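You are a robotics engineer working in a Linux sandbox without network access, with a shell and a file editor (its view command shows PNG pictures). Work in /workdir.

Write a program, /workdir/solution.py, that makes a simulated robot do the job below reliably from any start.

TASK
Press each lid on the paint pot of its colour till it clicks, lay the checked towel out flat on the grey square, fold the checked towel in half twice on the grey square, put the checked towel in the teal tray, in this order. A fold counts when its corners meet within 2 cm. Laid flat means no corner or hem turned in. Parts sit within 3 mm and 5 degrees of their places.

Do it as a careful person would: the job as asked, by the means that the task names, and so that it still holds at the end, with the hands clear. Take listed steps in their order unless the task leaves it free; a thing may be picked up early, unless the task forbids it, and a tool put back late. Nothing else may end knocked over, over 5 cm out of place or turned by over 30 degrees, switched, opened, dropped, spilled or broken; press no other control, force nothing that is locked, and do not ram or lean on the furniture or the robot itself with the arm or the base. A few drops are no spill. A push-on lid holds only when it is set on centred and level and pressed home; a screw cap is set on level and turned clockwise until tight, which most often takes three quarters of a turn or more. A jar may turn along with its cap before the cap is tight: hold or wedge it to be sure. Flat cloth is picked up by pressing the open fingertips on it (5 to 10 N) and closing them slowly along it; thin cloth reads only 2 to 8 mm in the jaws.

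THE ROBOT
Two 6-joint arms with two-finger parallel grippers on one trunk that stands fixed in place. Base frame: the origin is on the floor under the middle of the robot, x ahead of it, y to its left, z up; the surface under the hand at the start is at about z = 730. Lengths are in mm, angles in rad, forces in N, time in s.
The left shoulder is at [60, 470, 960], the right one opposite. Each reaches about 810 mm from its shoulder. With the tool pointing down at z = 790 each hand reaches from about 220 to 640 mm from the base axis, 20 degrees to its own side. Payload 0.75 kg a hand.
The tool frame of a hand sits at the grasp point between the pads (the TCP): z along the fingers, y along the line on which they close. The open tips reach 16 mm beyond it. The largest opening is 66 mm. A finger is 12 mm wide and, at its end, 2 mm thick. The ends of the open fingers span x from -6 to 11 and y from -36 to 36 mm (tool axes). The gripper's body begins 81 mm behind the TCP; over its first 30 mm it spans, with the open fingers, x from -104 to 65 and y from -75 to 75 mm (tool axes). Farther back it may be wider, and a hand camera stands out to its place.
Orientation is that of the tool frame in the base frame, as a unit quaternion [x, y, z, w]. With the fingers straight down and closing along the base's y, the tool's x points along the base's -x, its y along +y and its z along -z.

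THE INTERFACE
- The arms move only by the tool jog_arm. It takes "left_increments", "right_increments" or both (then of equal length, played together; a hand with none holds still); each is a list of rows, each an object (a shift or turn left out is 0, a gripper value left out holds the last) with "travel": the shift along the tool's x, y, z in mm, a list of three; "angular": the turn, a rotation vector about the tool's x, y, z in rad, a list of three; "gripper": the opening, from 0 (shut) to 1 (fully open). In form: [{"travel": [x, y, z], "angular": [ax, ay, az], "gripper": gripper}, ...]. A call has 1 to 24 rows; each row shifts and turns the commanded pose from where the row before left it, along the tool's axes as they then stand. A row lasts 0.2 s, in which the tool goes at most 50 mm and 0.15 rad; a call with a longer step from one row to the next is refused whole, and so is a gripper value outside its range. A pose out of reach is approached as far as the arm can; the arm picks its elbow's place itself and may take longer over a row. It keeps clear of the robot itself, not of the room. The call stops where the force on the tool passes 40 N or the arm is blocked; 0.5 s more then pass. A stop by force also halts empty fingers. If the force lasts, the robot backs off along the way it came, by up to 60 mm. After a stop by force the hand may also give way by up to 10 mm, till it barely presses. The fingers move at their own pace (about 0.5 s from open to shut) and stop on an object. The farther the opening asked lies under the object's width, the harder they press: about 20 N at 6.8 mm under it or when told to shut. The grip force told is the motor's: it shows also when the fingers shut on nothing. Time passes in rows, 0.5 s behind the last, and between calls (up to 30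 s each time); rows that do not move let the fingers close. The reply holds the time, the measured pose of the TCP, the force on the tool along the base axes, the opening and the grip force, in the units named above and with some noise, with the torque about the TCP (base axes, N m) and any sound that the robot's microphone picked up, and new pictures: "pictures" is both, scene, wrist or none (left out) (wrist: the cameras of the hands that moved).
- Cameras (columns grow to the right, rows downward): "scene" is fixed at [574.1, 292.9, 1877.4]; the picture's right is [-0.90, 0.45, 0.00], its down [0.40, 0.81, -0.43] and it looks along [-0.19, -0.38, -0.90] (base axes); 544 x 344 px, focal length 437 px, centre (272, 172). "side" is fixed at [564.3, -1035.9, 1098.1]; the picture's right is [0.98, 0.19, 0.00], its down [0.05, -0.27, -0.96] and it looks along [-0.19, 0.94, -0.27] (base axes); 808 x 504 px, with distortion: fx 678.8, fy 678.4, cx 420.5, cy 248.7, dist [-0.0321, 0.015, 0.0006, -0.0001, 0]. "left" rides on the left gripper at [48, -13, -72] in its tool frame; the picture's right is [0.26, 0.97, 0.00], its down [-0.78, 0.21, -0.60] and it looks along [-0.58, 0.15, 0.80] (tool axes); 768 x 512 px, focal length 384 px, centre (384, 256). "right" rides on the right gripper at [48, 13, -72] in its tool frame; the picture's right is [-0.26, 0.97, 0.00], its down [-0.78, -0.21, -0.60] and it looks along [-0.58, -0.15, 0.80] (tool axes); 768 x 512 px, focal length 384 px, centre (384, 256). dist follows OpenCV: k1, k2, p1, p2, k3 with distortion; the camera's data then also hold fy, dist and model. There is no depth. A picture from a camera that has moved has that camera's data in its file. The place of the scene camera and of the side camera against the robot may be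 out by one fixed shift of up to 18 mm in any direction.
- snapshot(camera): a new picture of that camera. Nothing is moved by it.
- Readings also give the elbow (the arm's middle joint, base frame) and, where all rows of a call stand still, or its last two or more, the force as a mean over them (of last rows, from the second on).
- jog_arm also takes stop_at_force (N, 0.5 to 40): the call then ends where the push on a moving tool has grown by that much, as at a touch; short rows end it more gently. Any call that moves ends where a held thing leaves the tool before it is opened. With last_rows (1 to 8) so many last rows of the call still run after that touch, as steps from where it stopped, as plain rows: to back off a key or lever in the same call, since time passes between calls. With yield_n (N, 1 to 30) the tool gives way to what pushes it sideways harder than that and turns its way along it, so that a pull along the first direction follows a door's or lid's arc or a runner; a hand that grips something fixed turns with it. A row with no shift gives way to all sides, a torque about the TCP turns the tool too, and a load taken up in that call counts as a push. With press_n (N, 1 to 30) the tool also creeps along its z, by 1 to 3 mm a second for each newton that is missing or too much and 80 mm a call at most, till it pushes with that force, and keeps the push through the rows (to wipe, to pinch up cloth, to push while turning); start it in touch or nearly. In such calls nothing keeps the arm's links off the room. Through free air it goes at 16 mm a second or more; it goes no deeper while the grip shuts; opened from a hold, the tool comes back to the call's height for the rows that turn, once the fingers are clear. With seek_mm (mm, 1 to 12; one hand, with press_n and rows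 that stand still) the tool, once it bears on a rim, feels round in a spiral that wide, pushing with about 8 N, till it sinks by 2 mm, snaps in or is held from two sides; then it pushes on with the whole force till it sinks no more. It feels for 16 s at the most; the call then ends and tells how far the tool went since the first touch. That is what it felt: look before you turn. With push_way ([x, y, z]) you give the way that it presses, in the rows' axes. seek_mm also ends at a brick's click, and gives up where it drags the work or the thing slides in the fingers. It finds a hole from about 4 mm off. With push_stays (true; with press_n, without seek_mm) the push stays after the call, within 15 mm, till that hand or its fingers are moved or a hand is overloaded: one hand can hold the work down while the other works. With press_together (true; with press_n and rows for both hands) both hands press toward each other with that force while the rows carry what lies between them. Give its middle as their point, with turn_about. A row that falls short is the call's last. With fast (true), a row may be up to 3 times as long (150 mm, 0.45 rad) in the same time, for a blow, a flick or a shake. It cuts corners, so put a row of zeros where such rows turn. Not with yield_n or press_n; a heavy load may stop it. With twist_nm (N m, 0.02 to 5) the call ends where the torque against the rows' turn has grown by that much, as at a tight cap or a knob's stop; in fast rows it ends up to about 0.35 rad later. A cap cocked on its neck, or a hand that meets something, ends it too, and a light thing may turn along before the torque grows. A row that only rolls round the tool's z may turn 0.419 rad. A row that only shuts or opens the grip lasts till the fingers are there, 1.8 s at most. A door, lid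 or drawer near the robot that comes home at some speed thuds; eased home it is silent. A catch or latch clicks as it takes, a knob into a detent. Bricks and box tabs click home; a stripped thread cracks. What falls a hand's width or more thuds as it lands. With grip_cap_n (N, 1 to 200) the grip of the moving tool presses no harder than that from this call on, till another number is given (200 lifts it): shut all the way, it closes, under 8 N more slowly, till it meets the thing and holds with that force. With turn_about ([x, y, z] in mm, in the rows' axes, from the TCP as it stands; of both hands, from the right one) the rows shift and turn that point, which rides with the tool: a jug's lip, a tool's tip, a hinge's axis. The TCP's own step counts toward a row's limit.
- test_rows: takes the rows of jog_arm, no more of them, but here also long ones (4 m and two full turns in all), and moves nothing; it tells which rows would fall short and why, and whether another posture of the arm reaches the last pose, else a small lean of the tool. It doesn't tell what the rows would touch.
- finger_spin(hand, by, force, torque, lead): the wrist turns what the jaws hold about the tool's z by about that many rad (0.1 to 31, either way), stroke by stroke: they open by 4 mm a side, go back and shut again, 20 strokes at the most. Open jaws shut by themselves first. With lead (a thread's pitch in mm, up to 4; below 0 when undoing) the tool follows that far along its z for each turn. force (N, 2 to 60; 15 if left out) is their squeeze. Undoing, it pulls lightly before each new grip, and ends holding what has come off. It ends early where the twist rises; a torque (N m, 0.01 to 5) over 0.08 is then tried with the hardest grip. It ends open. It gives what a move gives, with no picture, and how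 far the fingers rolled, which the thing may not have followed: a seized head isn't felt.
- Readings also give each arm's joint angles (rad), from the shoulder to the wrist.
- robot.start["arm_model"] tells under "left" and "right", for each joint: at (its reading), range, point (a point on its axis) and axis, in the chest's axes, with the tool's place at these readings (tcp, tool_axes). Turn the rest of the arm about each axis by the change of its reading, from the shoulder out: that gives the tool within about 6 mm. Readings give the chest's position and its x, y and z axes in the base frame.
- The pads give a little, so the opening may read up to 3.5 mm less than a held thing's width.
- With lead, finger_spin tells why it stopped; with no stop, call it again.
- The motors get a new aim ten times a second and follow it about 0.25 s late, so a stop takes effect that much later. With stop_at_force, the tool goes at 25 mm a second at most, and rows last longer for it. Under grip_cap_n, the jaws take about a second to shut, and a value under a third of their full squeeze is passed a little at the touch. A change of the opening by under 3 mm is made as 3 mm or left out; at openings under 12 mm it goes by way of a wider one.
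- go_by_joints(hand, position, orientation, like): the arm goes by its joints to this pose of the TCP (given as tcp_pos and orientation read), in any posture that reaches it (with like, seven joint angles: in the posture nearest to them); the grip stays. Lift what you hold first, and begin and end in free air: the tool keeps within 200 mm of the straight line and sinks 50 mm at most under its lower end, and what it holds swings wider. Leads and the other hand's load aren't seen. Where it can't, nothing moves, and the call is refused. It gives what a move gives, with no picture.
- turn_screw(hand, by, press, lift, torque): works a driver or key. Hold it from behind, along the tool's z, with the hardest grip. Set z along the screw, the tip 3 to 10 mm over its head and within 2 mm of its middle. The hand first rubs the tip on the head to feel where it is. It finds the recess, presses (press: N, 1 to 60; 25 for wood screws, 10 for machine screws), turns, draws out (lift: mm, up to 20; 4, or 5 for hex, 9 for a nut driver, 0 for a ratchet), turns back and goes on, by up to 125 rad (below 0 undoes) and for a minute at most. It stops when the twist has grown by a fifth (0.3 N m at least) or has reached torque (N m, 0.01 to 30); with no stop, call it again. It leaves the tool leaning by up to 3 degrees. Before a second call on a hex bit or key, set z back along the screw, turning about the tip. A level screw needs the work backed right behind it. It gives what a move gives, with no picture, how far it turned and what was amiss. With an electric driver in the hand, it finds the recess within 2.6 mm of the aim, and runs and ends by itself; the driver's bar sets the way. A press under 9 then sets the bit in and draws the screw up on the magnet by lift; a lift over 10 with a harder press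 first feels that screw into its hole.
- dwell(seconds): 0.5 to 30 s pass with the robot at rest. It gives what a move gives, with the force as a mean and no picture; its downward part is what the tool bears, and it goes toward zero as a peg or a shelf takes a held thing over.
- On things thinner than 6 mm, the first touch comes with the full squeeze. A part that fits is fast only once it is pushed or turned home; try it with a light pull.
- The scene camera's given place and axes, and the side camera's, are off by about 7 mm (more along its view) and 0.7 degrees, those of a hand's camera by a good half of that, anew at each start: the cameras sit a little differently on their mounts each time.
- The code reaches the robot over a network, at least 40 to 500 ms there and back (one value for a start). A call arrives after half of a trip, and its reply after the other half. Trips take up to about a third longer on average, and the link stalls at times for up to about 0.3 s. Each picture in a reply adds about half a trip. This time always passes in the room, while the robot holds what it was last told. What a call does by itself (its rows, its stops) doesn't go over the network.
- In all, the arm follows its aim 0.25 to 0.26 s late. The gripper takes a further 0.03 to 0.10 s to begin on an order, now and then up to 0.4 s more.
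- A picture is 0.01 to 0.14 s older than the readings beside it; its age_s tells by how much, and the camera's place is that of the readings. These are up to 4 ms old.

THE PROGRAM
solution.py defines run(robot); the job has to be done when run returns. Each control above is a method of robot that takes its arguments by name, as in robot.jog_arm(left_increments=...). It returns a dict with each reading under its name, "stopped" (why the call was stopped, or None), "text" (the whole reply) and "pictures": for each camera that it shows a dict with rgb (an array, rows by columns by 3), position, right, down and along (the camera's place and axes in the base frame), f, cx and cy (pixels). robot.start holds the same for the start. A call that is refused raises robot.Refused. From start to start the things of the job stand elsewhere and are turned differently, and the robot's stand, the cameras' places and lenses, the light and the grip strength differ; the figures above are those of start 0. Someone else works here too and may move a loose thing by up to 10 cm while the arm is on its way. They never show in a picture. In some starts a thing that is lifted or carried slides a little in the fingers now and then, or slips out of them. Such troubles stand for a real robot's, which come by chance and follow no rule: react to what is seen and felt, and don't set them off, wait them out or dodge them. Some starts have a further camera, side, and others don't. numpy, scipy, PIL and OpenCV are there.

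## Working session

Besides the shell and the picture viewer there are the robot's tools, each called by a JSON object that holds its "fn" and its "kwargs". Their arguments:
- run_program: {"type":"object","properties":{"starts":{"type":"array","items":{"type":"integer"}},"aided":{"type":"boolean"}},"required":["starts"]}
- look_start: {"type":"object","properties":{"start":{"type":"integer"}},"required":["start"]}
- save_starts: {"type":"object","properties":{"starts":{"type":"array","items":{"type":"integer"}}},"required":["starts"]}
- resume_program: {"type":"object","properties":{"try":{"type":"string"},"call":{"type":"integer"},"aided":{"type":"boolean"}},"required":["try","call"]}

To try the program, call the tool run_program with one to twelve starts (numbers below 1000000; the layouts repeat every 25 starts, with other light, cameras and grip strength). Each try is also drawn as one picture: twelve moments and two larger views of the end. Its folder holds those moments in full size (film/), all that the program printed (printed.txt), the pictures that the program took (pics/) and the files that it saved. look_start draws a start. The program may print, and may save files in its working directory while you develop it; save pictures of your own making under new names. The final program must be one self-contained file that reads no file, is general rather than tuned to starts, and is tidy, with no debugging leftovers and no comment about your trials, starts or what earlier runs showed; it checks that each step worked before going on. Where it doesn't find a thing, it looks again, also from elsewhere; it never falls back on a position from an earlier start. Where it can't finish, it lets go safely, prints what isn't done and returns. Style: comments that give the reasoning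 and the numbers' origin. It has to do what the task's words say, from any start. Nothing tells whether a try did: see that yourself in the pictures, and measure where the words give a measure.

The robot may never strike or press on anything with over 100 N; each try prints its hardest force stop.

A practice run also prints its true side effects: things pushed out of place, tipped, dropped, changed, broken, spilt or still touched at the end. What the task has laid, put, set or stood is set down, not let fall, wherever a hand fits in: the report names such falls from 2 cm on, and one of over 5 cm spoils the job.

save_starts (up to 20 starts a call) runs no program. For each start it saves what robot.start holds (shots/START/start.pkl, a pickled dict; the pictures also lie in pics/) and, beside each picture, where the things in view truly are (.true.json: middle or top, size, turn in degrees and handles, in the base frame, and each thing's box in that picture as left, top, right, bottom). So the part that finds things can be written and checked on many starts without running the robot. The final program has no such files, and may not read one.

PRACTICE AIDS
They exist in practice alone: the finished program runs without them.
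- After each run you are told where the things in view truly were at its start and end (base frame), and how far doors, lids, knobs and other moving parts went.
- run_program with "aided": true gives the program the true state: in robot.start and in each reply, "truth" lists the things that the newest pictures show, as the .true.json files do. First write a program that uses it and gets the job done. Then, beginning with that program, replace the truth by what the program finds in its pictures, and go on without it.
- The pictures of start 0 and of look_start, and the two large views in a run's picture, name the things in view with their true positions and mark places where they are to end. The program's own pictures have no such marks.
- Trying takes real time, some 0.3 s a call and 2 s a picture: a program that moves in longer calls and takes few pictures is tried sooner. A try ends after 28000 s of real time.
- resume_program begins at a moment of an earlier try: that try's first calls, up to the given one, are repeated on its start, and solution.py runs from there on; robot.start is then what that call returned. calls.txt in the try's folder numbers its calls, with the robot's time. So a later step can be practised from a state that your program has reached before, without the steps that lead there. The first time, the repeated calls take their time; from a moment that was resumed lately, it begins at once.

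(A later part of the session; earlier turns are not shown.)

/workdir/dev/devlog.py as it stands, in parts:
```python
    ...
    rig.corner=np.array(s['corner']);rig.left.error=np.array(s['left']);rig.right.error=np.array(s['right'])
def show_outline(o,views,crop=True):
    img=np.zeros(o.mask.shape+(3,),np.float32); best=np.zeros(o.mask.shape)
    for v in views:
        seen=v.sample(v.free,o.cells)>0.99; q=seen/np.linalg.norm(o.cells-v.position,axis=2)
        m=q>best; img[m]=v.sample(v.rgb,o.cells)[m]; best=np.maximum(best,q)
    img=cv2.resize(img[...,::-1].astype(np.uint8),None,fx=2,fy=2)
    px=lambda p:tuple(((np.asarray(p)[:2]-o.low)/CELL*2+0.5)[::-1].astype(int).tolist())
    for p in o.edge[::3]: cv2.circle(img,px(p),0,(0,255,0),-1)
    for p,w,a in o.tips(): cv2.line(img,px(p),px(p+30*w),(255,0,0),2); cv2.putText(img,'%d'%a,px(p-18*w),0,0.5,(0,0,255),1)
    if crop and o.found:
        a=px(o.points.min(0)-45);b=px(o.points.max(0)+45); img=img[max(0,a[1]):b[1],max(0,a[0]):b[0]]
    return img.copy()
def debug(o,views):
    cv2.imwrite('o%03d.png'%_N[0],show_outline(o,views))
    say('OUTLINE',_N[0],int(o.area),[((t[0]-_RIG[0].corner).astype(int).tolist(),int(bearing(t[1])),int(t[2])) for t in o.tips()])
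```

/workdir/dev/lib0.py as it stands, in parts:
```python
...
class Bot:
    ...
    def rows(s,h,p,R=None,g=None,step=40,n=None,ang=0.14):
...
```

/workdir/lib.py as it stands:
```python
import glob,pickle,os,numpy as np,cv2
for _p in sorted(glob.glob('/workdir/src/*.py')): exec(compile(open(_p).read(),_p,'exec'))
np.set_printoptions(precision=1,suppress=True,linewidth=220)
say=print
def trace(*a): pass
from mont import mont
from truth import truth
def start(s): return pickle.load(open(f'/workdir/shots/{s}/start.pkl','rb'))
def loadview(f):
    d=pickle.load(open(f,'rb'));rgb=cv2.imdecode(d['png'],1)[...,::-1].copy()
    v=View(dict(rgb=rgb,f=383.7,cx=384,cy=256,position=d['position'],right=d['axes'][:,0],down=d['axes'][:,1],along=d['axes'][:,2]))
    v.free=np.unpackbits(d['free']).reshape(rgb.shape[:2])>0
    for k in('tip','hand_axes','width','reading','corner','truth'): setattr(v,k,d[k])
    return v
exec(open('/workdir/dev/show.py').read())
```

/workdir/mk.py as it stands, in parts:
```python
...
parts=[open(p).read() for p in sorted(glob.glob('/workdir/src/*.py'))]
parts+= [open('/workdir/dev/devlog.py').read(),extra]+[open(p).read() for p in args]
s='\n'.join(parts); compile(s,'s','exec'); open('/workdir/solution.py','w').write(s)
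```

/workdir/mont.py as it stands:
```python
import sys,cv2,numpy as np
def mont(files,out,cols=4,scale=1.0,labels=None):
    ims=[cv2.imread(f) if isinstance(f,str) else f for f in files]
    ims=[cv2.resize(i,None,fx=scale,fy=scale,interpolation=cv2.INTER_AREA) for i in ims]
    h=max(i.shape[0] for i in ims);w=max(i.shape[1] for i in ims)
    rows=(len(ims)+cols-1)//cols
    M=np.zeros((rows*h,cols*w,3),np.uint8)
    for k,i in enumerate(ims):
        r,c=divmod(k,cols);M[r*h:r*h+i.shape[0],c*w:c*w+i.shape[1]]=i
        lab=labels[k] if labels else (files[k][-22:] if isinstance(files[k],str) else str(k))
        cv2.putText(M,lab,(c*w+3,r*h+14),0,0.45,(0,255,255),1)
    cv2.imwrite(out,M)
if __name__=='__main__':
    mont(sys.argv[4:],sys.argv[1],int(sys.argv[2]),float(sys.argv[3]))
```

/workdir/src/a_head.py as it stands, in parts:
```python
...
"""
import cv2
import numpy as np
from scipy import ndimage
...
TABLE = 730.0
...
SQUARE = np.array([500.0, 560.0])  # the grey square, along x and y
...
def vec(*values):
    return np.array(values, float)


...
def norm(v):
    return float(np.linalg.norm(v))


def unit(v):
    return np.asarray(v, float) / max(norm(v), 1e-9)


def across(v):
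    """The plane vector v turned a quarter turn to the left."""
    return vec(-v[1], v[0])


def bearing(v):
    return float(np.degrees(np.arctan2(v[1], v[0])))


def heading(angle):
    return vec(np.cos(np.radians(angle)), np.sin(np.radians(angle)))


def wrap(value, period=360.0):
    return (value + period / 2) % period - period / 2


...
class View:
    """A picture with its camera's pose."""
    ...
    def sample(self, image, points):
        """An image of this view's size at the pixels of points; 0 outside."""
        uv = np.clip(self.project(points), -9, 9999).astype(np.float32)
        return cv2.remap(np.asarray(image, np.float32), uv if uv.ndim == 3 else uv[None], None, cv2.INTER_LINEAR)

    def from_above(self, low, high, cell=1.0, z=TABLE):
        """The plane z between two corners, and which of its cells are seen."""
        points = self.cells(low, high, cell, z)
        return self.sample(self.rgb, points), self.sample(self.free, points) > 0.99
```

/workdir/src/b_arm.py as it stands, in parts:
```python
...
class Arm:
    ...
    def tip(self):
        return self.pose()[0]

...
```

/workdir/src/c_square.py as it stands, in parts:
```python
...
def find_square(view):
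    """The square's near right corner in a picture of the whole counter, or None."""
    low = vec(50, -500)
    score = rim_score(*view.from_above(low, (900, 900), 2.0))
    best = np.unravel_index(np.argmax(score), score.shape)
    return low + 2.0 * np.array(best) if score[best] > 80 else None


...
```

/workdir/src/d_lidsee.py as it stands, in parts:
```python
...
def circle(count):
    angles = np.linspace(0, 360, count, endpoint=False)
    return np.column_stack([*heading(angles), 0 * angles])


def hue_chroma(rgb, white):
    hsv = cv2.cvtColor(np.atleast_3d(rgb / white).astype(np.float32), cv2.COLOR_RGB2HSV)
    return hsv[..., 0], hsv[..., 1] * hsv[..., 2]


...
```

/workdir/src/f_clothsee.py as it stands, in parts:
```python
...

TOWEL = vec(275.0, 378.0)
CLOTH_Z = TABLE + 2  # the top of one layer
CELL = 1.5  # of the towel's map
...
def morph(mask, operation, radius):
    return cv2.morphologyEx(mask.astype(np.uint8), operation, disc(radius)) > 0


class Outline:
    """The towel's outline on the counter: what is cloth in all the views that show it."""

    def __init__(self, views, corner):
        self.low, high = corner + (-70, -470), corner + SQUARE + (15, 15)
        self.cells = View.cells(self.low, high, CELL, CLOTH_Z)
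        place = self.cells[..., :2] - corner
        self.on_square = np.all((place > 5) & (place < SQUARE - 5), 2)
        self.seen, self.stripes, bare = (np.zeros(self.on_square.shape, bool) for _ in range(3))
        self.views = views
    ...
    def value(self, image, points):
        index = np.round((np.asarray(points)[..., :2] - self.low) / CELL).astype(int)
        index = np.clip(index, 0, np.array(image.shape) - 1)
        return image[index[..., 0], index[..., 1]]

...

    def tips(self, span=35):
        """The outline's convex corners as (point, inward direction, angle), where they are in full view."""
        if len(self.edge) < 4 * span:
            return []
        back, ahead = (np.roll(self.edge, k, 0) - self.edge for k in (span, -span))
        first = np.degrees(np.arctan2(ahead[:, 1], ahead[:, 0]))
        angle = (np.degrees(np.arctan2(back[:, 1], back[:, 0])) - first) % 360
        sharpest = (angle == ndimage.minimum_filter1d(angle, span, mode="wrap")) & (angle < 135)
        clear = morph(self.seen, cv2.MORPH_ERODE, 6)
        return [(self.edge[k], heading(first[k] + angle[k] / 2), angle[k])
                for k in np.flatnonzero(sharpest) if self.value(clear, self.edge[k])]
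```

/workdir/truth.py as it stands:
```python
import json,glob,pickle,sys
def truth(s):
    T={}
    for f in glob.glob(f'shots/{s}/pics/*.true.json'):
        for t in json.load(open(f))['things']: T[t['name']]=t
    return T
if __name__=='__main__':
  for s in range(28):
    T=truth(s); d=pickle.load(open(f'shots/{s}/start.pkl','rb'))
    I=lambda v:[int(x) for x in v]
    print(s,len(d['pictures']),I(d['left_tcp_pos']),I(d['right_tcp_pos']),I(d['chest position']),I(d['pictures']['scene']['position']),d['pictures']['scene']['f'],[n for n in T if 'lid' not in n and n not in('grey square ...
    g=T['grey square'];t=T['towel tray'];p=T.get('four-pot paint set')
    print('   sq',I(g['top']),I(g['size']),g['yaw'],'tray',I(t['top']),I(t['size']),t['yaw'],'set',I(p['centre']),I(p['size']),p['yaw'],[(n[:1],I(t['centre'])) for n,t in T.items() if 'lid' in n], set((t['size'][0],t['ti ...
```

View /workdir/tmp/m2.png

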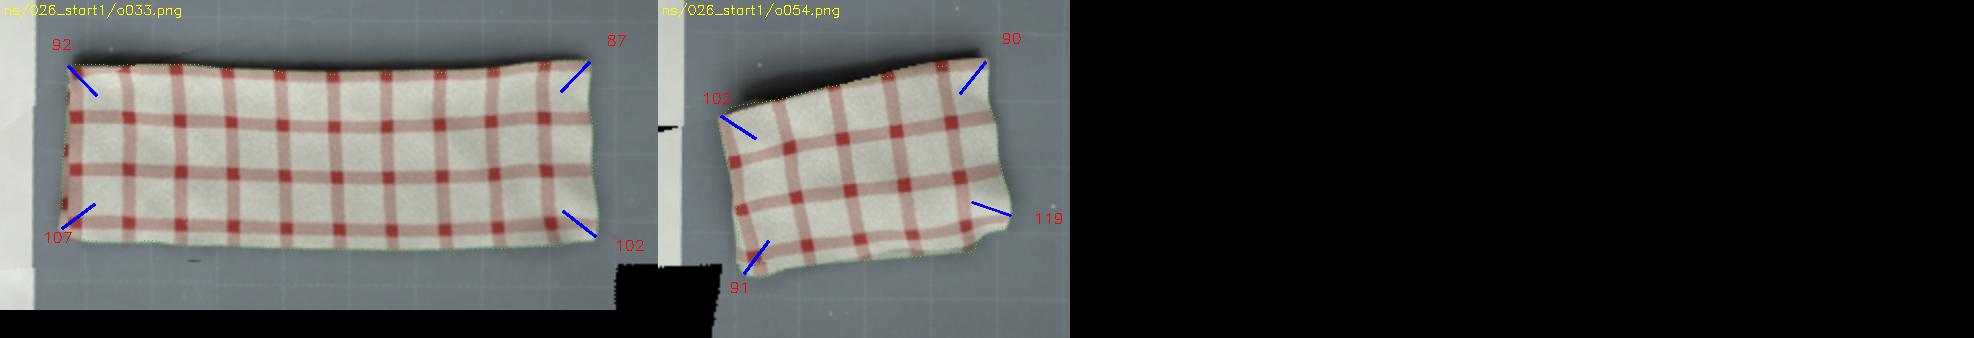

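```bash
cd /workdir; python3 - <<'E'
s=open('src/f_clothsee.py').read()
s=s.replace("TOWEL = vec(275.0, 378.0)","TOWEL = vec(275.0, 395.0)")
s=s.replace('''class Outline:
    """The towel's''','''Tip = namedtuple("Tip", "point inward angle")  # a convex corner of the outline


class Outline:
    """The towel's''')
i=s.index("    def tips(self")
s=s[:i]+'''    def tips(self, span=35):
        """The outline's convex corners, where they are in full view."""
        if len(self.edge) < 4 * span:
            return []
        back, ahead = (np.roll(self.edge, k, 0) - self.edge for k in (span, -span))
        first = np.degrees(np.arctan2(ahead[:, 1], ahead[:, 0]))
        angle = (np.degrees(np.arctan2(back[:, 1], back[:, 0])) - first) % 360
        sharpest = (angle == ndimage.minimum_filter1d(angle, span, mode="wrap")) & (angle < 140)
        clear = morph(self.seen, cv2.MORPH_ERODE, 6)
        return [Tip(self.edge[k], heading(first[k] + angle[k] / 2), angle[k])
                for k in np.flatnonzero(sharpest) if self.value(clear, self.edge[k])]

    @cached_property
    def weave(self):
        """For each cell the stripes' direction, taken four times so that warp and weft agree, as a complex number."""
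        total = np.zeros(self.mask.shape, complex)
        for view in self.views:
            rgb = view.sample(view.rgb, self.cells) + 2
            redness = np.log(rgb[..., 0] / rgb[..., 1])
            slope = sum(k * ndimage.gaussian_filter(redness, 1.3, order=order) for k, order in ((1, (1, 0)), (1j, (0, 1))))
            total += slope ** 4 / (abs(slope) ** 2 + 1e-9) * morph(self.mask & view.classes[2], cv2.MORPH_ERODE, 4)
        total = ndimage.gaussian_filter(total, 9 / CELL)
        return total / (abs(total) + 1e-9) * self.mask

    def aligned(self, start, way, lengths, offsets):
        """How well the stripes run along way in a band to its left: 1 if they do, 0 if 22 degrees off or bare."""
        band = start + lengths[:, None, None] * way + offsets[:, None] * across(way)
        return np.clip((self.value(self.weave, band) * complex(*way) ** -4).real, 0, 1).mean(1)

    def cornerness(self, tip):
        """From 0 to 1: a true corner is square and has the stripes along both its sides; that of a fold seldom has."""
        sides = [self.aligned(tip.point, heading(bearing(tip.inward) + side * 45), np.arange(15, 70, 5.0),
                              -side * vec(10, 20)).mean() for side in (-1, 1)]
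        return np.mean(sides) * np.exp(-((tip.angle - 95) / 35) ** 2)

    def hems(self):
        """Pairs of tips that a long hem may join, as (score, first, second), with the cloth to the hem's left.

        The stripes run along a hem from end to end unless another flap lies across it. Beyond it
        they stop or run another way.
        """
        found = []
        for first, second in permutations(self.tips(), 2):
            length, way = norm(second.point - first.point), unit(second.point - first.point)
            angles = wrap(bearing(first.inward) - bearing(way)), wrap(bearing(-way) - bearing(second.inward))
            if 300 < length < TOWEL[1] + 25 and all(0 < angle < 85 for angle in angles):
                lengths = np.linspace(30, length - 30, 30)
                inside, beyond = (self.aligned(first.point, way, lengths, offsets).mean()
                                  for offsets in (vec(15, 25, 35, 45), vec(-20, -30)))
                found.append((inside - beyond, first, second))
        return found

    def quadrangle(self):
        """Four lines fitted to the outline: their corners, and how far the outline strays from corners and lines.

        The corners run anticlockwise and begin with a long side.
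        """
        corners = cv2.boxPoints(cv2.minAreaRect(self.edge.astype(np.float32))).astype(float)
        if cv2.contourArea(corners.astype(np.float32), True) < 0:
            corners = corners[::-1]
        if norm(corners[1] - corners[0]) < norm(corners[2] - corners[1]):
            corners = np.roll(corners, 1, 0)
        sides = np.roll(corners, -1, 0) - corners
        nearest = np.argmin([(self.edge - c) @ across(unit(side)) for c, side in zip(corners, sides)], 0)
        normals, offsets, wave = [], [], 0.0
        for k, (corner, side) in enumerate(zip(corners, sides)):
            share = (self.edge - corner) @ side / (side @ side)
            points = self.edge[(nearest == k) & (abs(share - 0.5) < 0.5 - 25 / norm(side))]
            if len(points) < 10:
                return corners, np.inf, np.inf
            line = cv2.fitLine(points.astype(np.float32), cv2.DIST_L1, 0, 0.01, 0.01).ravel()
            normals.append(across(line[:2]))
            offsets.append(normals[-1] @ line[2:])
            wave = max(wave, abs(points @ normals[-1] - offsets[-1]).max())
        corners = np.array([np.linalg.lstsq([normals[k - 1], normals[k]], [offsets[k - 1], offsets[k]])[0] for k in range(4)])
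        return corners, max(np.linalg.norm(self.edge - corner, axis=1).min() for corner in corners), wave
'''
open('src/f_clothsee.py','w').write(s)
s=open('src/a_head.py').read()
s=s.replace('import cv2\n','from collections import namedtuple\nfrom functools import cached_property\nfrom itertools import permutations\n\nimport cv2\n')
open('src/a_head.py','w').write(s)
E
cat dev/show.py; cat >> lib.py <<'E'

def outlines(run,key=None,nth=0):
    """(name, Outline) for each outline of a run, or the nth after each log line with key."""
    import re
    for d in sorted(glob.glob(f'/workdir/runs/{run}*')):
        if not os.path.exists(d+'/log.txt'): continue
        vs={int(re.search(r'v(\d+)_',f).group(1)):f for f in glob.glob(d+'/v*.pkl')}; looks=[]; want=-1 if key else 0
        for l in open(d+'/log.txt'):
            if key and re.search(key,l): want=nth
            if '/look ' in l:
                n=int(l.split()[0][1:]); looks=looks+[n] if 'view_of' in l else []
            if l.startswith('OUTLINE'):
                if want==0:
                    views=[loadview(vs[n]) for n in looks if n in vs]
                    if views: o=Outline(views,views[0].corner); o.corner=views[0].corner; yield d[14:]+':'+l.split()[1],o
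                if key: want-=1
                looks=[]
def sheet(ims,cols,f='/workdir/tmp/m.png',scale=1):
    ims=[cv2.resize(i,None,fx=scale,fy=scale,interpolation=cv2.INTER_AREA) for i in ims]; rows=[]
    for k in range(0,len(ims),cols):
        h=max(i.shape[0] for i in ims[k:k+cols]); rows.append(np.hstack([np.pad(i,((0,h-i.shape[0]),(0,4),(0,0))) for i in ims[k:k+cols]]))
    w=max(r.shape[1] for r in rows); cv2.imwrite(f,np.vstack([np.pad(r,((0,2),(0,w-r.shape[1]),(0,0))) for r in rows]))
E
python3 - <<'E'
s=open('/workdir/dev/devlog.py').read()
i=s.index('def show_outline'); j=s.index('def debug')
new='''def show_outline(o,views,crop=True,name=''):
    img=np.zeros(o.mask.shape+(3,),np.float32); best=np.zeros(o.mask.shape)
    for v in views:
        seen=v.sample(v.free,o.cells)>0.99; q=seen/np.linalg.norm(o.cells-v.position,axis=2)
        m=q>best; img[m]=v.sample(v.rgb,o.cells)[m]; best=np.maximum(best,q)
    img=cv2.resize(img[...,::-1].astype(np.uint8),None,fx=2,fy=2)
    px=lambda p:tuple(((np.asarray(p)[:2]-o.low)/CELL*2+0.5)[::-1].astype(int).tolist())
    for p in o.edge[::3]: cv2.circle(img,px(p),0,(0,255,0),-1)
    for t in o.tips(): cv2.line(img,px(t.point),px(t.point+30*t.inward),(255,0,0),2); cv2.putText(img,'%d'%(100*o.cornerness(t)),px(t.point-18*t.inward),0,0.6,(0,0,255),2)
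    for sc,a,b in o.hems():
        if sc>0.25: cv2.line(img,px(a.point),px(b.point),(0,200,255),1); cv2.putText(img,'%d'%(100*sc),px((a.point+b.point)/2+20*across(unit(b.point-a.point))),0,0.7,(200,0,0),2)
    if crop and o.found:
        a=px(o.points.min(0)-30);b=px(o.points.max(0)+30); img=img[max(0,a[1]):b[1],max(0,a[0]):b[0]]
    img=img.copy(); cv2.putText(img,name,(3,18),0,0.7,(0,255,255),2)
    return img
'''
open('/workdir/dev/devlog.py','w').write(s[:i]+new+s[j:]); open('/workdir/dev/show.py','w').write(new)
E
cat > tmp/t40.py <<'E'
exec(open('lib.py').read())
ims=[show_outline(o,o.views,name=n[9:]) for n,o in outlines('020','TOWEL ears|TOWEL laid')]
sheet(ims,4,scale=0.62)
for r in ('020_start1','021','024','026'):
  for n,o in outlines(r,'TOWEL (laid|wiped|folded)' if r<'022' else None):
    q,d,w=o.quadrangle(); print(n,o.area,np.linalg.norm(q-np.roll(q,-1,0),axis=1),round(d,1),round(w,1))
E
time python3 -c "exec(open('tmp/t40.py').read())"
```

```text
def show_outline(o,views,crop=True):
    img=np.zeros(o.mask.shape+(3,),np.float32); best=np.zeros(o.mask.shape)
    for v in views:
        seen=v.sample(v.free,o.cells)>0.99; q=seen/np.linalg.norm(o.cells-v.position,axis=2)
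        m=q>best; img[m]=v.sample(v.rgb,o.cells)[m]; best=np.maximum(best,q)
    img=cv2.resize(img[...,::-1].astype(np.uint8),None,fx=2,fy=2)
    px=lambda p:tuple(((np.asarray(p)[:2]-o.low)/CELL*2+0.5)[::-1].astype(int).tolist())
    for p in o.edge[::3]: cv2.circle(img,px(p),0,(0,255,0),-1)
    for p,w,a in o.tips(): cv2.line(img,px(p),px(p+30*w),(255,0,0),2); cv2.putText(img,'%d'%a,px(p-18*w),0,0.5,(0,0,255),1)
    if crop and o.found:
        a=px(o.points.min(0)-45);b=px(o.points.max(0)+45); img=img[max(0,a[1]):b[1],max(0,a[0]):b[0]]
    return img.copy()
020_start1:239 96045.75 [341.6 252.4 392.4 268.4] 13.5 26.3
021_start1:11 102165.75 [366.8 274.2 386.5 266.4] 15.5 16.8
021_start1:41 56198.25 [299.9 276.  363.4  86.6] 41.4 71.4
021_start1:60 42225.75 [393.3 156.2 186.6 208.4] 65.7 42.0
024_start1:11 104879.25 [390.7 270.7 382.8 268.1] 11.3 11.0
024_start1:44 7058.25 [116.7  68.4  85.6 103.9] 14.2 2.1
024_start1:68 23971.5 [204.5 115.5 137.  202.1] 30.0 34.0
026_start1:33 53478.0 [389.  133.2 405.3 133.4] 11.9 9.2
026_start1:54 27234.0 [201.7 123.1 205.1 143.5] 17.3 8.1
real	0m6.237s
user	0m5.976s
sys	0m0.517s
```

View /workdir/tmp/m.png

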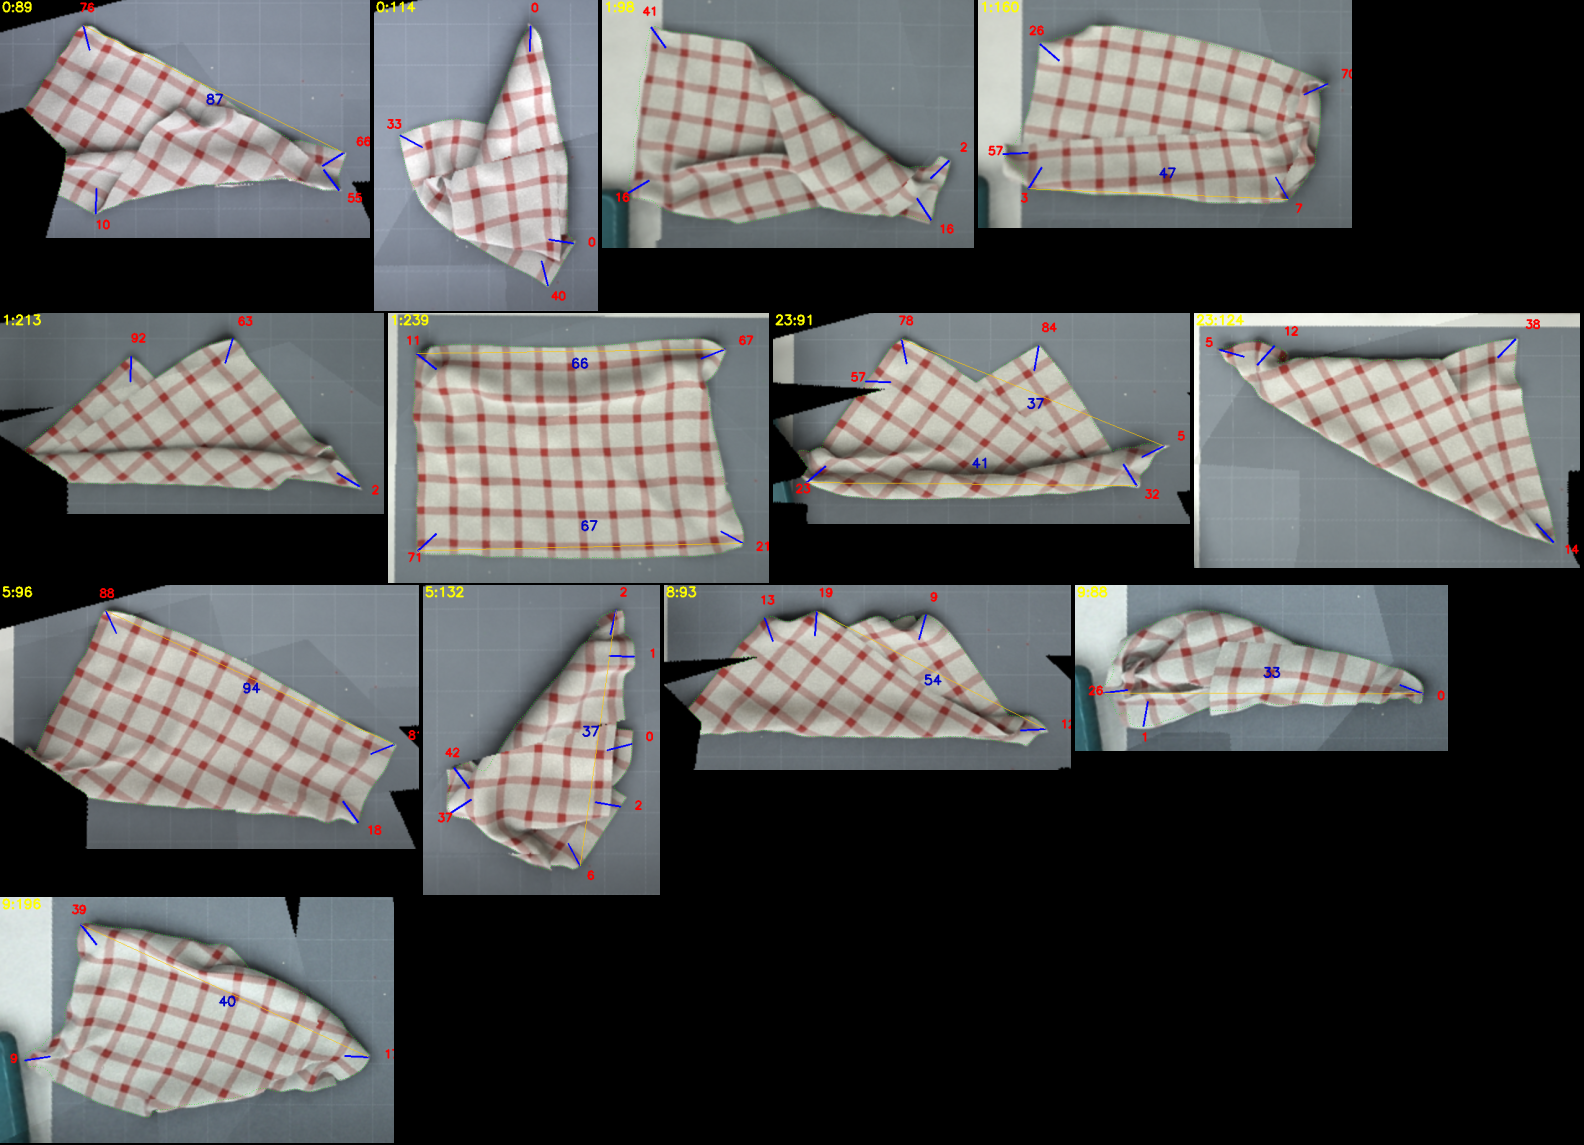

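```bash
cd /workdir; python3 - <<'E'
s=open('src/f_clothsee.py').read()
i=s.index("    def hems(self)"); j=s.index("    def quadrangle")
s=s[:i]+'''    def seam(self, start, way):
        """From 0 to 1: whether a hem lies on other cloth from start on along way, for the stripes break off there."""
        view = max(self.views, key=lambda view: self.value(view.classes[2], start + np.outer((0, 40, 80), way)).sum())
        redness = np.log((view.rgb[..., 0] + 2.0) / (view.rgb[..., 1] + 2.0))
        alike = []
        for angle in bearing(way) + np.arange(-8, 9, 4):
            band = start + np.arange(8, 85)[:, None, None] * heading(angle) + np.arange(-12, 13)[:, None] * across(heading(angle))
            red = view.sample(redness, np.dstack([band, np.full(band.shape[:2], CLOTH_Z)]))
            red = red - red.mean(0)
            red /= np.linalg.norm(red, axis=0) + 1e-6
            alike.append((red[:, :-7] * red[:, 7:]).sum(0).min())
        return float(np.clip(1 - min(alike), 0, 1))

    def notch(self, tip, side):
        """The first hollow corner of the outline on one side of a tip, or None."""
        first = np.linalg.norm(self.edge - tip.point, axis=1).argmin()
        path = self.edge[(first + side * np.arange(220)) % len(self.edge)]
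        steps = path[15:] - path[:-15]
        angles = np.degrees(np.arctan2(steps[:, 1], steps[:, 0]))
        bend = -side * wrap(angles[15:] - angles[:-15])
        return path[15 + bend.argmax()] if bend.max() > 45 else None

    def hems(self):
        """Pairs of tips that a long hem may join with nothing lying across it, as (score, first, second).

        The cloth lies to the left of the way from the first to the second. A hem is either part of the
        outline all along, or it leaves the outline at a notch and runs on over another flap.
        """
        found = []
        for first, second in permutations(self.tips(), 2):
            length, way = norm(second.point - first.point), unit(second.point - first.point)
            angles = wrap(bearing(first.inward) - bearing(way)), wrap(bearing(-way) - bearing(second.inward))
            if not (290 < length < TOWEL[1] + 25 and all(-5 < angle < 85 for angle in angles)):
                continue
            lengths = np.linspace(30, length - 30, 30)
            bare = ~self.value(self.mask, first.point + np.outer(lengths, way) - 22 * across(way))
            score = self.aligned(first.point, way, lengths, vec(15, 25, 35, 45)).mean() * bare.mean() ** 2
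            for ear, other, side in ((first, second, 1), (second, first, -1)):
                notch = self.notch(ear, side)
                if notch is not None and unit(notch - ear.point) @ unit(other.point - ear.point) > 0.9:
                    score = max(score, (0.5 + 0.4 * self.cornerness(ear)) * self.seam(notch, unit(notch - ear.point)))
            found.append((score, first, second))
        return found

'''+s[j:]
open('src/f_clothsee.py','w').write(s)
E
cat > tmp/t41.py <<'E'
exec(open('lib.py').read())
for n,o in outlines('020','TOWEL ears|TOWEL laid'):
    r=[]
    for t in o.tips():
        for side in (1,-1):
            k=o.notch(t,side)
            if k is not None: r.append(((t.point-o.corner).astype(int).tolist(),int(norm(k-t.point)),round(o.seam(k,unit(k-t.point)),2)))
    print(n,r,[(round(float(h[0]),2),(h[1].point-o.corner).astype(int).tolist()) for h in o.hems()])
E
time python3 -c "exec(open('tmp/t41.py').read())"
```

```text
020_start0:89 [([113, 126], 152, 0.54), ([340, 141], 83, 1.0)] [(0.0, [340, 141]), (0.87, [267, 441])]
020_start0:114 [([39, 391], 127, 1.0), ([171, 233], 106, 1.0)] [(0.03, [353, 411])]
020_start1:98 [] [(0.17, [289, -39]), (0.15, [250, 349])]
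020_start1:160 [([313, 324], 133, 1.0), ([173, 372], 15, 1.0)] [(0.08, [258, -19]), (0.48, [300, 10]), (0.0, [300, 10]), (0.03, [173, 372]), (0.0, [173, 372])]
020_start1:213 [([155, 169], 38, 0.75), ([133, 292], 103, 1.0)] [(0.66, [311, 445])]
020_start1:239 [] [(0.67, [281, 28]), (0.66, [38, 399])]
020_start23:91 [([133, 132], 67, 0.98), ([133, 132], 103, 1.0), ([184, 88], 19, 0.87), ([184, 88], 133, 1.0), ([307, 17], 142, 0.38), ([310, 416], 52, 1.0), ([263, 449], 62, 1.0), ([142, 298], 87, 1.0), ([142, 298], 154, 0.45)] [(0.63, [184, 88]), (0.42, [307, 17]), (0.82, [263, 449])]
020_start23:124 [([23, 89], 20, 0.59), ([28, 24], 72, 1.0)] [(0.52, [15, 381])]
020_start5:96 [([106, 113], 188, 1.0)] [(0.94, [268, 462])]
020_start5:132 [([229, 261], 36, 0.61), ([283, 256], 65, 1.0), ([347, 413], 103, 1.0), ([275, 462], 97, 1.0), ([200, 476], 28, 1.0), ([200, 476], 56, 1.0), ([94, 479], 86, 1.0), ([38, 458], 140, 1.0)] [(0.53, [347, 413]), (0.65, [38, 458])]
020_start8:93 [([157, 182], 92, 1.0), ([157, 182], 39, 1.0), ([166, 119], 48, 1.0), ([166, 119], 98, 1.0), ([162, 314], 98, 1.0)] [(0.58, [300, 459]), (0.55, [300, 459])]
020_start9:88 [([280, -27], 40, 0.97), ([320, 22], 23, 0.5)] [(0.19, [280, -27]), (0.14, [320, 22])]
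020_start9:196 [] [(0.0, [281, -30]), (0.02, [278, 386])]
real	0m3.768s
user	0m3.757s
sys	0m0.305s
```

```bash
cd /workdir; cat > tmp/t42.py <<'E'
exec(open('lib.py').read())
ims=[]
for n,o in outlines('020','TOWEL ears'):
  if n[9:] in('1:213','23:91','8:93'):
    for t in o.tips():
        for side in (1,-1):
            k=o.notch(t,side)
            if k is not None and k[0]-o.corner[0]<200 and t.point[0]<k[0]:
                w=unit(k-t.point); v=max(o.views, key=lambda view: o.value(view.classes[2], k + np.outer((0, 40, 80), w)).sum())
                band=k+np.arange(-30,110,.4)[:,None,None]*w+np.arange(-40,40,.4)[:,None]*across(w)
                i=v.sample(v.rgb,np.dstack([band,np.full(band.shape[:2],CLOTH_Z)]))[...,::-1].astype(np.uint8).copy()
                cv2.circle(i,(100,75),2,(255,0,0),-1); cv2.putText(i,n[9:]+str((t.point-o.corner).astype(int)),(0,12),0,.4,(0,255,255)); ims.append(i)
sheet(ims,8)
E
time python3 -c "exec(open('tmp/t42.py').read())"
```

```text
real	0m2.086s
user	0m2.149s
sys	0m0.165s
```

View /workdir/tmp/m.png

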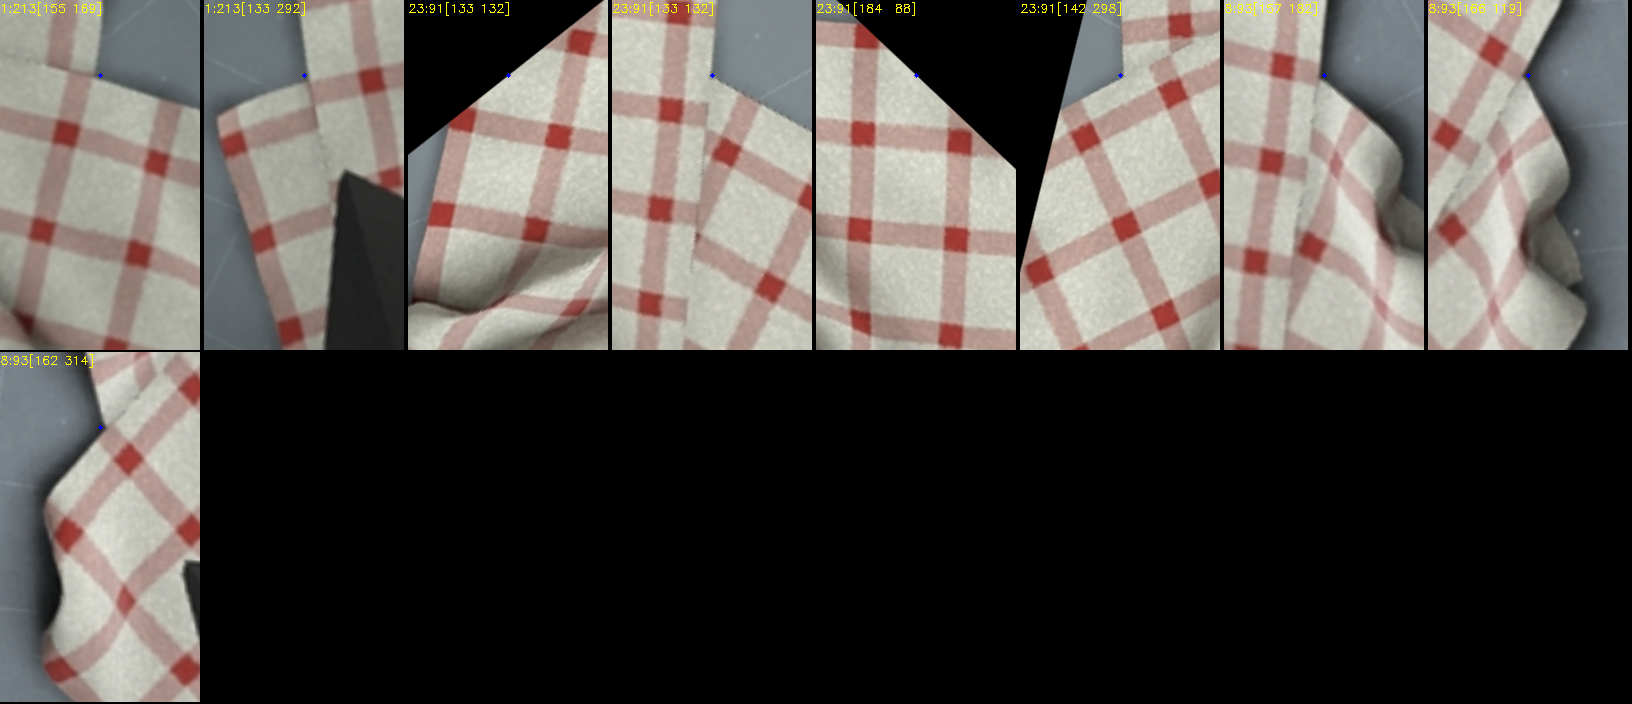

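```bash
cd /workdir; python3 - <<'E'
s=open('src/f_clothsee.py').read()
i=s.index("    def seam(self"); j=s.index("    def notch")
s=s[:i]+s[j:]
s=s.replace('''                    score = max(score, (0.5 + 0.4 * self.cornerness(ear)) * self.seam(notch, unit(notch - ear.point)))
''','''                    on_top = self.aligned(notch, unit(notch - ear.point), np.arange(25, 80, 5.0), side * vec(12, 20, 28))
                    score = max(score, (0.6 + 0.3 * self.cornerness(ear)) * on_top.mean())
''')
s=s.replace('''or it leaves the outline at a notch and runs on over another flap.''','''or it leaves the outline at a notch and, as its stripes tell, runs on over another flap.''')
open('src/f_clothsee.py','w').write(s)
E
cat > tmp/t41.py <<'E'
exec(open('lib.py').read())
for n,o in outlines('020','TOWEL ears|TOWEL laid'):
    r=[]
    for t in o.tips():
        for side in (1,-1):
            k=o.notch(t,side)
            if k is not None and t.point[0]<k[0]: r.append(((t.point-o.corner).astype(int).tolist(),int(norm(k-t.point)),round(float(o.aligned(k,unit(k-t.point),np.arange(25, 80, 5.0), side * vec(12, 20, 28)).mean()),2)))
    print(n,r,[(round(float(h[0]),2),(h[1].point-o.corner).astype(int).tolist()) for h in o.hems()])
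E
python3 -c "exec(open('tmp/t41.py').read())"; cat truth.py; python3 - <<'E'
import json
for s in (0,1,8,23):
    for t in json.load(open(f'/workdir/shots/{s}/pics/000_scene.true.json')):
        if 'tray' in t['name']: print(s,t)
E
```

```text
020_start0:89 [([113, 126], 152, 0.08)] [(0.0, [340, 141]), (0.87, [267, 441])]
020_start0:114 [([39, 391], 127, 0.0)] [(0.03, [353, 411])]
020_start1:98 [] [(0.17, [289, -39]), (0.15, [250, 349])]
020_start1:160 [([173, 372], 15, 0.65)] [(0.08, [258, -19]), (0.48, [300, 10]), (0.0, [300, 10]), (0.03, [173, 372]), (0.0, [173, 372])]
020_start1:213 [([155, 169], 38, 0.51), ([133, 292], 103, 0.7)] [(0.44, [311, 445])]
020_start1:239 [] [(0.67, [281, 28]), (0.66, [38, 399])]
020_start23:91 [([133, 132], 67, 0.54), ([133, 132], 103, 0.88), ([184, 88], 19, 0.8), ([263, 449], 62, 0.26), ([142, 298], 87, 0.13), ([142, 298], 154, 0.0)] [(0.62, [184, 88]), (0.42, [307, 17]), (0.74, [263, 449])]
020_start23:124 [([23, 89], 20, 0.51), ([28, 24], 72, 0.34)] [(0.21, [15, 381])]
020_start5:96 [([106, 113], 188, 0.0)] [(0.94, [268, 462])]
020_start5:132 [([229, 261], 36, 0.83), ([200, 476], 56, 0.14), ([94, 479], 86, 0.78), ([38, 458], 140, 0.97)] [(0.59, [347, 413]), (0.1, [38, 458])]
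020_start8:93 [([157, 182], 92, 0.61), ([157, 182], 39, 0.64), ([166, 119], 48, 0.01), ([166, 119], 98, 0.22), ([162, 314], 98, 0.15)] [(0.42, [300, 459]), (0.14, [300, 459])]
020_start9:88 [([280, -27], 40, 0.04)] [(0.19, [280, -27]), (0.14, [320, 22])]
020_start9:196 [] [(0.0, [281, -30]), (0.02, [278, 386])]
import json,glob,pickle,sys
def truth(s):
    T={}
    for f in glob.glob(f'shots/{s}/pics/*.true.json'):
        for t in json.load(open(f))['things']: T[t['name']]=t
    return T
if __name__=='__main__':
  for s in range(28):
    T=truth(s); d=pickle.load(open(f'shots/{s}/start.pkl','rb'))
    I=lambda v:[int(x) for x in v]
    print(s,len(d['pictures']),I(d['left_tcp_pos']),I(d['right_tcp_pos']),I(d['chest position']),I(d['pictures']['scene']['position']),d['pictures']['scene']['f'],[n for n in T if 'lid' not in n and n not in('grey square','teal tray','four-pot paint set','checked towel','towel tray')])
    g=T['grey square'];t=T['towel tray'];p=T.get('four-pot paint set')
    print('   sq',I(g['top']),I(g['size']),g['yaw'],'tray',I(t['top']),I(t['size']),t['yaw'],'set',I(p['centre']),I(p['size']),p['yaw'],[(n[:1],I(t['centre'])) for n,t in T.items() if 'lid' in n], set((t['size'][0],t['tilt']) for n,t in T.items() if 'lid' in n))Traceback (most recent call last):
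  File "<stdin>", line 4, in <module>
TypeError: string indices must be integers, not 'str'
```

```bash
cd /workdir; cat > src/h_tray.py <<'E'
# ---------------------------------------------------------------- seeing the tray

TRAY, TRAY_RIM, TRAY_FLOOR = vec(215.0, 280.0), 25.0, 4.0  # its size, and heights over the counter


def find_tray(view, corner):
    """The tray's middle and the direction of its length, or None; corner is the square's as this view has it.

    The rim's rectangle is placed to take in most teal and least else, so part of the tray may be hidden.
    """
    cell, low = 3.0, corner + (-60, -560)
    rgb, seen = view.from_above(low, corner + SQUARE + 60, cell, TABLE + TRAY_RIM - 5)
    hue, chroma = hue_chroma(rgb, view.white)
    teal = (abs(wrap(hue - 190)) < 16) & (chroma > 0.3 * (rgb / view.white).max(2)) & seen
    votes = (teal - 0.5 * (seen & ~teal)).astype(np.float32)
    offsets = cell * (np.indices((121, 121)).transpose(1, 2, 0) - 60)
    best = 0.25 * TRAY.prod() / cell ** 2, None
    for angle in range(0, 180, 2):
        way = heading(angle)
        inside = (abs(offsets @ way) < TRAY[1] / 2) & (abs(offsets @ across(way)) < TRAY[0] / 2)
        score = cv2.filter2D(votes, -1, inside.astype(np.float32), borderType=cv2.BORDER_CONSTANT)
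        if score.max() > best[0]:
            best = score.max(), (low + cell * vec(*np.unravel_index(score.argmax(), score.shape)), way)
    return best[1]

E
cat > tmp/t43.py <<'E'
exec(open('lib.py').read())
import time
for s in range(28):
    d=start(s); T=truth(s); v=View(d['pictures']['scene']); c=find_square(v); t0=time.time()
    r=find_tray(v,c); tc=np.array(T['grey square']['top'][:2])-SQUARE/2; tt=T['teal tray']
    print(s,tc,np.array(tt['centre'][:2])-tc,tt['yaw'],tt['size'],None if r is None else (r[0]-c-(np.array(tt['centre'][:2])-tc),round(wrap(bearing(r[1])-tt['yaw'],180))),round(time.time()-t0,1))
E
python3 -c "exec(open('tmp/t43.py').read())"
```

```text
0 [180. -85.] [ 392. -175.] -90.0 [280.0, 215.0, 25.0] (array([-29.,  -4.]), 0) 0.3
1 [230. -85.] [ 392. -175.] -90.0 [280.0, 215.0, 25.0] (array([-11.,  -1.]), 0) 0.3
2 [230. -85.] [ 358. -127.] -77.0 [280.0, 215.0, 25.0] (array([-1.,  2.]), 1) 0.3
3 [230.  15.] [ 392. -175.] -90.0 [280.0, 215.0, 25.0] (array([-20.,   2.]), 0) 0.3Traceback (most recent call last):
  File "<string>", line 1, in <module>
    exec(open('tmp/t43.py').read())
    ~~~~^^^^^^^^^^^^^^^^^^^^^^^^^^^
  File "<string>", line 5, in <module>
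KeyError: 'teal tray'
```

```bash
cd /workdir; cat > tmp/t43.py <<'E'
exec(open('lib.py').read())
ims=[]
for s in range(25):
    d=start(s); T=truth(s); v=View(d['pictures']['scene']); c=find_square(v)
    r=find_tray(v,c); tc=np.array(T['grey square']['top'][:2])-SQUARE/2; tt=T['towel tray']
    print(s,tc,np.array(tt['top'][:2])-tc,tt['yaw'],None if r is None else ((r[0]-c-(np.array(tt['top'][:2])-tc)).round().tolist(),round(wrap(bearing(r[1])-tt['yaw'],180))))
    rgb,seen=v.from_above(c+(200,-400),c+(560,60),2.0,TABLE+20); hue, chroma = hue_chroma(rgb, v.white)
    teal = (abs(wrap(hue - 190)) < 16) & (chroma > 0.3 * (rgb / v.white).max(2)) & seen
    i=rgb[...,::-1].astype(np.uint8).copy(); i[teal&~ndimage.binary_erosion(teal)]=(0,0,255); cv2.putText(i,str(s),(0,14),0,.5,(0,255,255)); ims.append(i)
sheet(ims,7)
E
python3 -c "exec(open('tmp/t43.py').read())"
```

```text
0 [180. -85.] [ 392. -175.] -90.0 ([-29.0, -4.0], 0)
1 [230. -85.] [ 392. -175.] -90.0 ([-11.0, -1.0], 0)
2 [230. -85.] [ 358. -127.] -77.0 ([-1.0, 2.0], 1)
3 [230.  15.] [ 392. -175.] -90.0 ([-20.0, 2.0], 0)
4 [230. -85.] [ 388. -208.] -90.0 ([-37.0, -1.0], 0)
5 [230. -85.] [ 392. -175.] -90.0 ([1.0, -1.0], 0)
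6 [230. -85.] [ 392. -175.] -90.0 ([-11.0, -1.0], 0)
7 [230. -85.] [374. -85.] -86.0 ([-8.0, 2.0], 0)
8 [280. -35.] [ 389. -185.] -91.0 ([-23.0, -3.0], 1)
9 [230. -85.] [ 370. -164.] -82.0 ([-10.0, 0.0], 0)
10 [280. -35.] [ 391. -205.] -89.0 ([-13.0, 2.0], -1)
11 [230. -85.] [ 390. -138.] -90.0 ([3.0, 4.0], 0)
12 [230.  15.] [ 370. -119.] -93.0 ([-1.0, -3.0], 1)
13 [230.  15.] [ 381. -151.] -88.0 ([6.0, -1.0], 0)
14 [230. -85.] [ 358. -133.] -95.0 ([-1.0, 2.0], 1)
15 [230. -35.] [ 338. -214.] -90.0 ([4.0, -4.0], 0)
16 [230. -85.] [ 392. -175.] -90.0 ([4.0, -4.0], 2)
17 [280. -35.] [ 387. -208.] -89.0 ([9.0, -7.0], -1)
18 [230. -85.] [ 392. -175.] -90.0 ([-2.0, 2.0], 0)
19 [230.  15.] [ 358. -105.] -94.0 ([2.0, -2.0], 0)
20 [230. -85.] [ 337. -104.] -86.0 ([2.0, 3.0], 0)
21 [280. -35.] [ 392. -175.] -90.0 ([-11.0, -1.0], 0)
22 [230. -35.] [ 338. -100.] -83.0 ([-8.0, 11.0], -1)
23 [280.  65.] [ 344. -135.] -79.0 ([7.0, -5.0], 1)
24 [230. -35.] [ 339. -116.] -90.0 ([-3.0, 9.0], 0)
```

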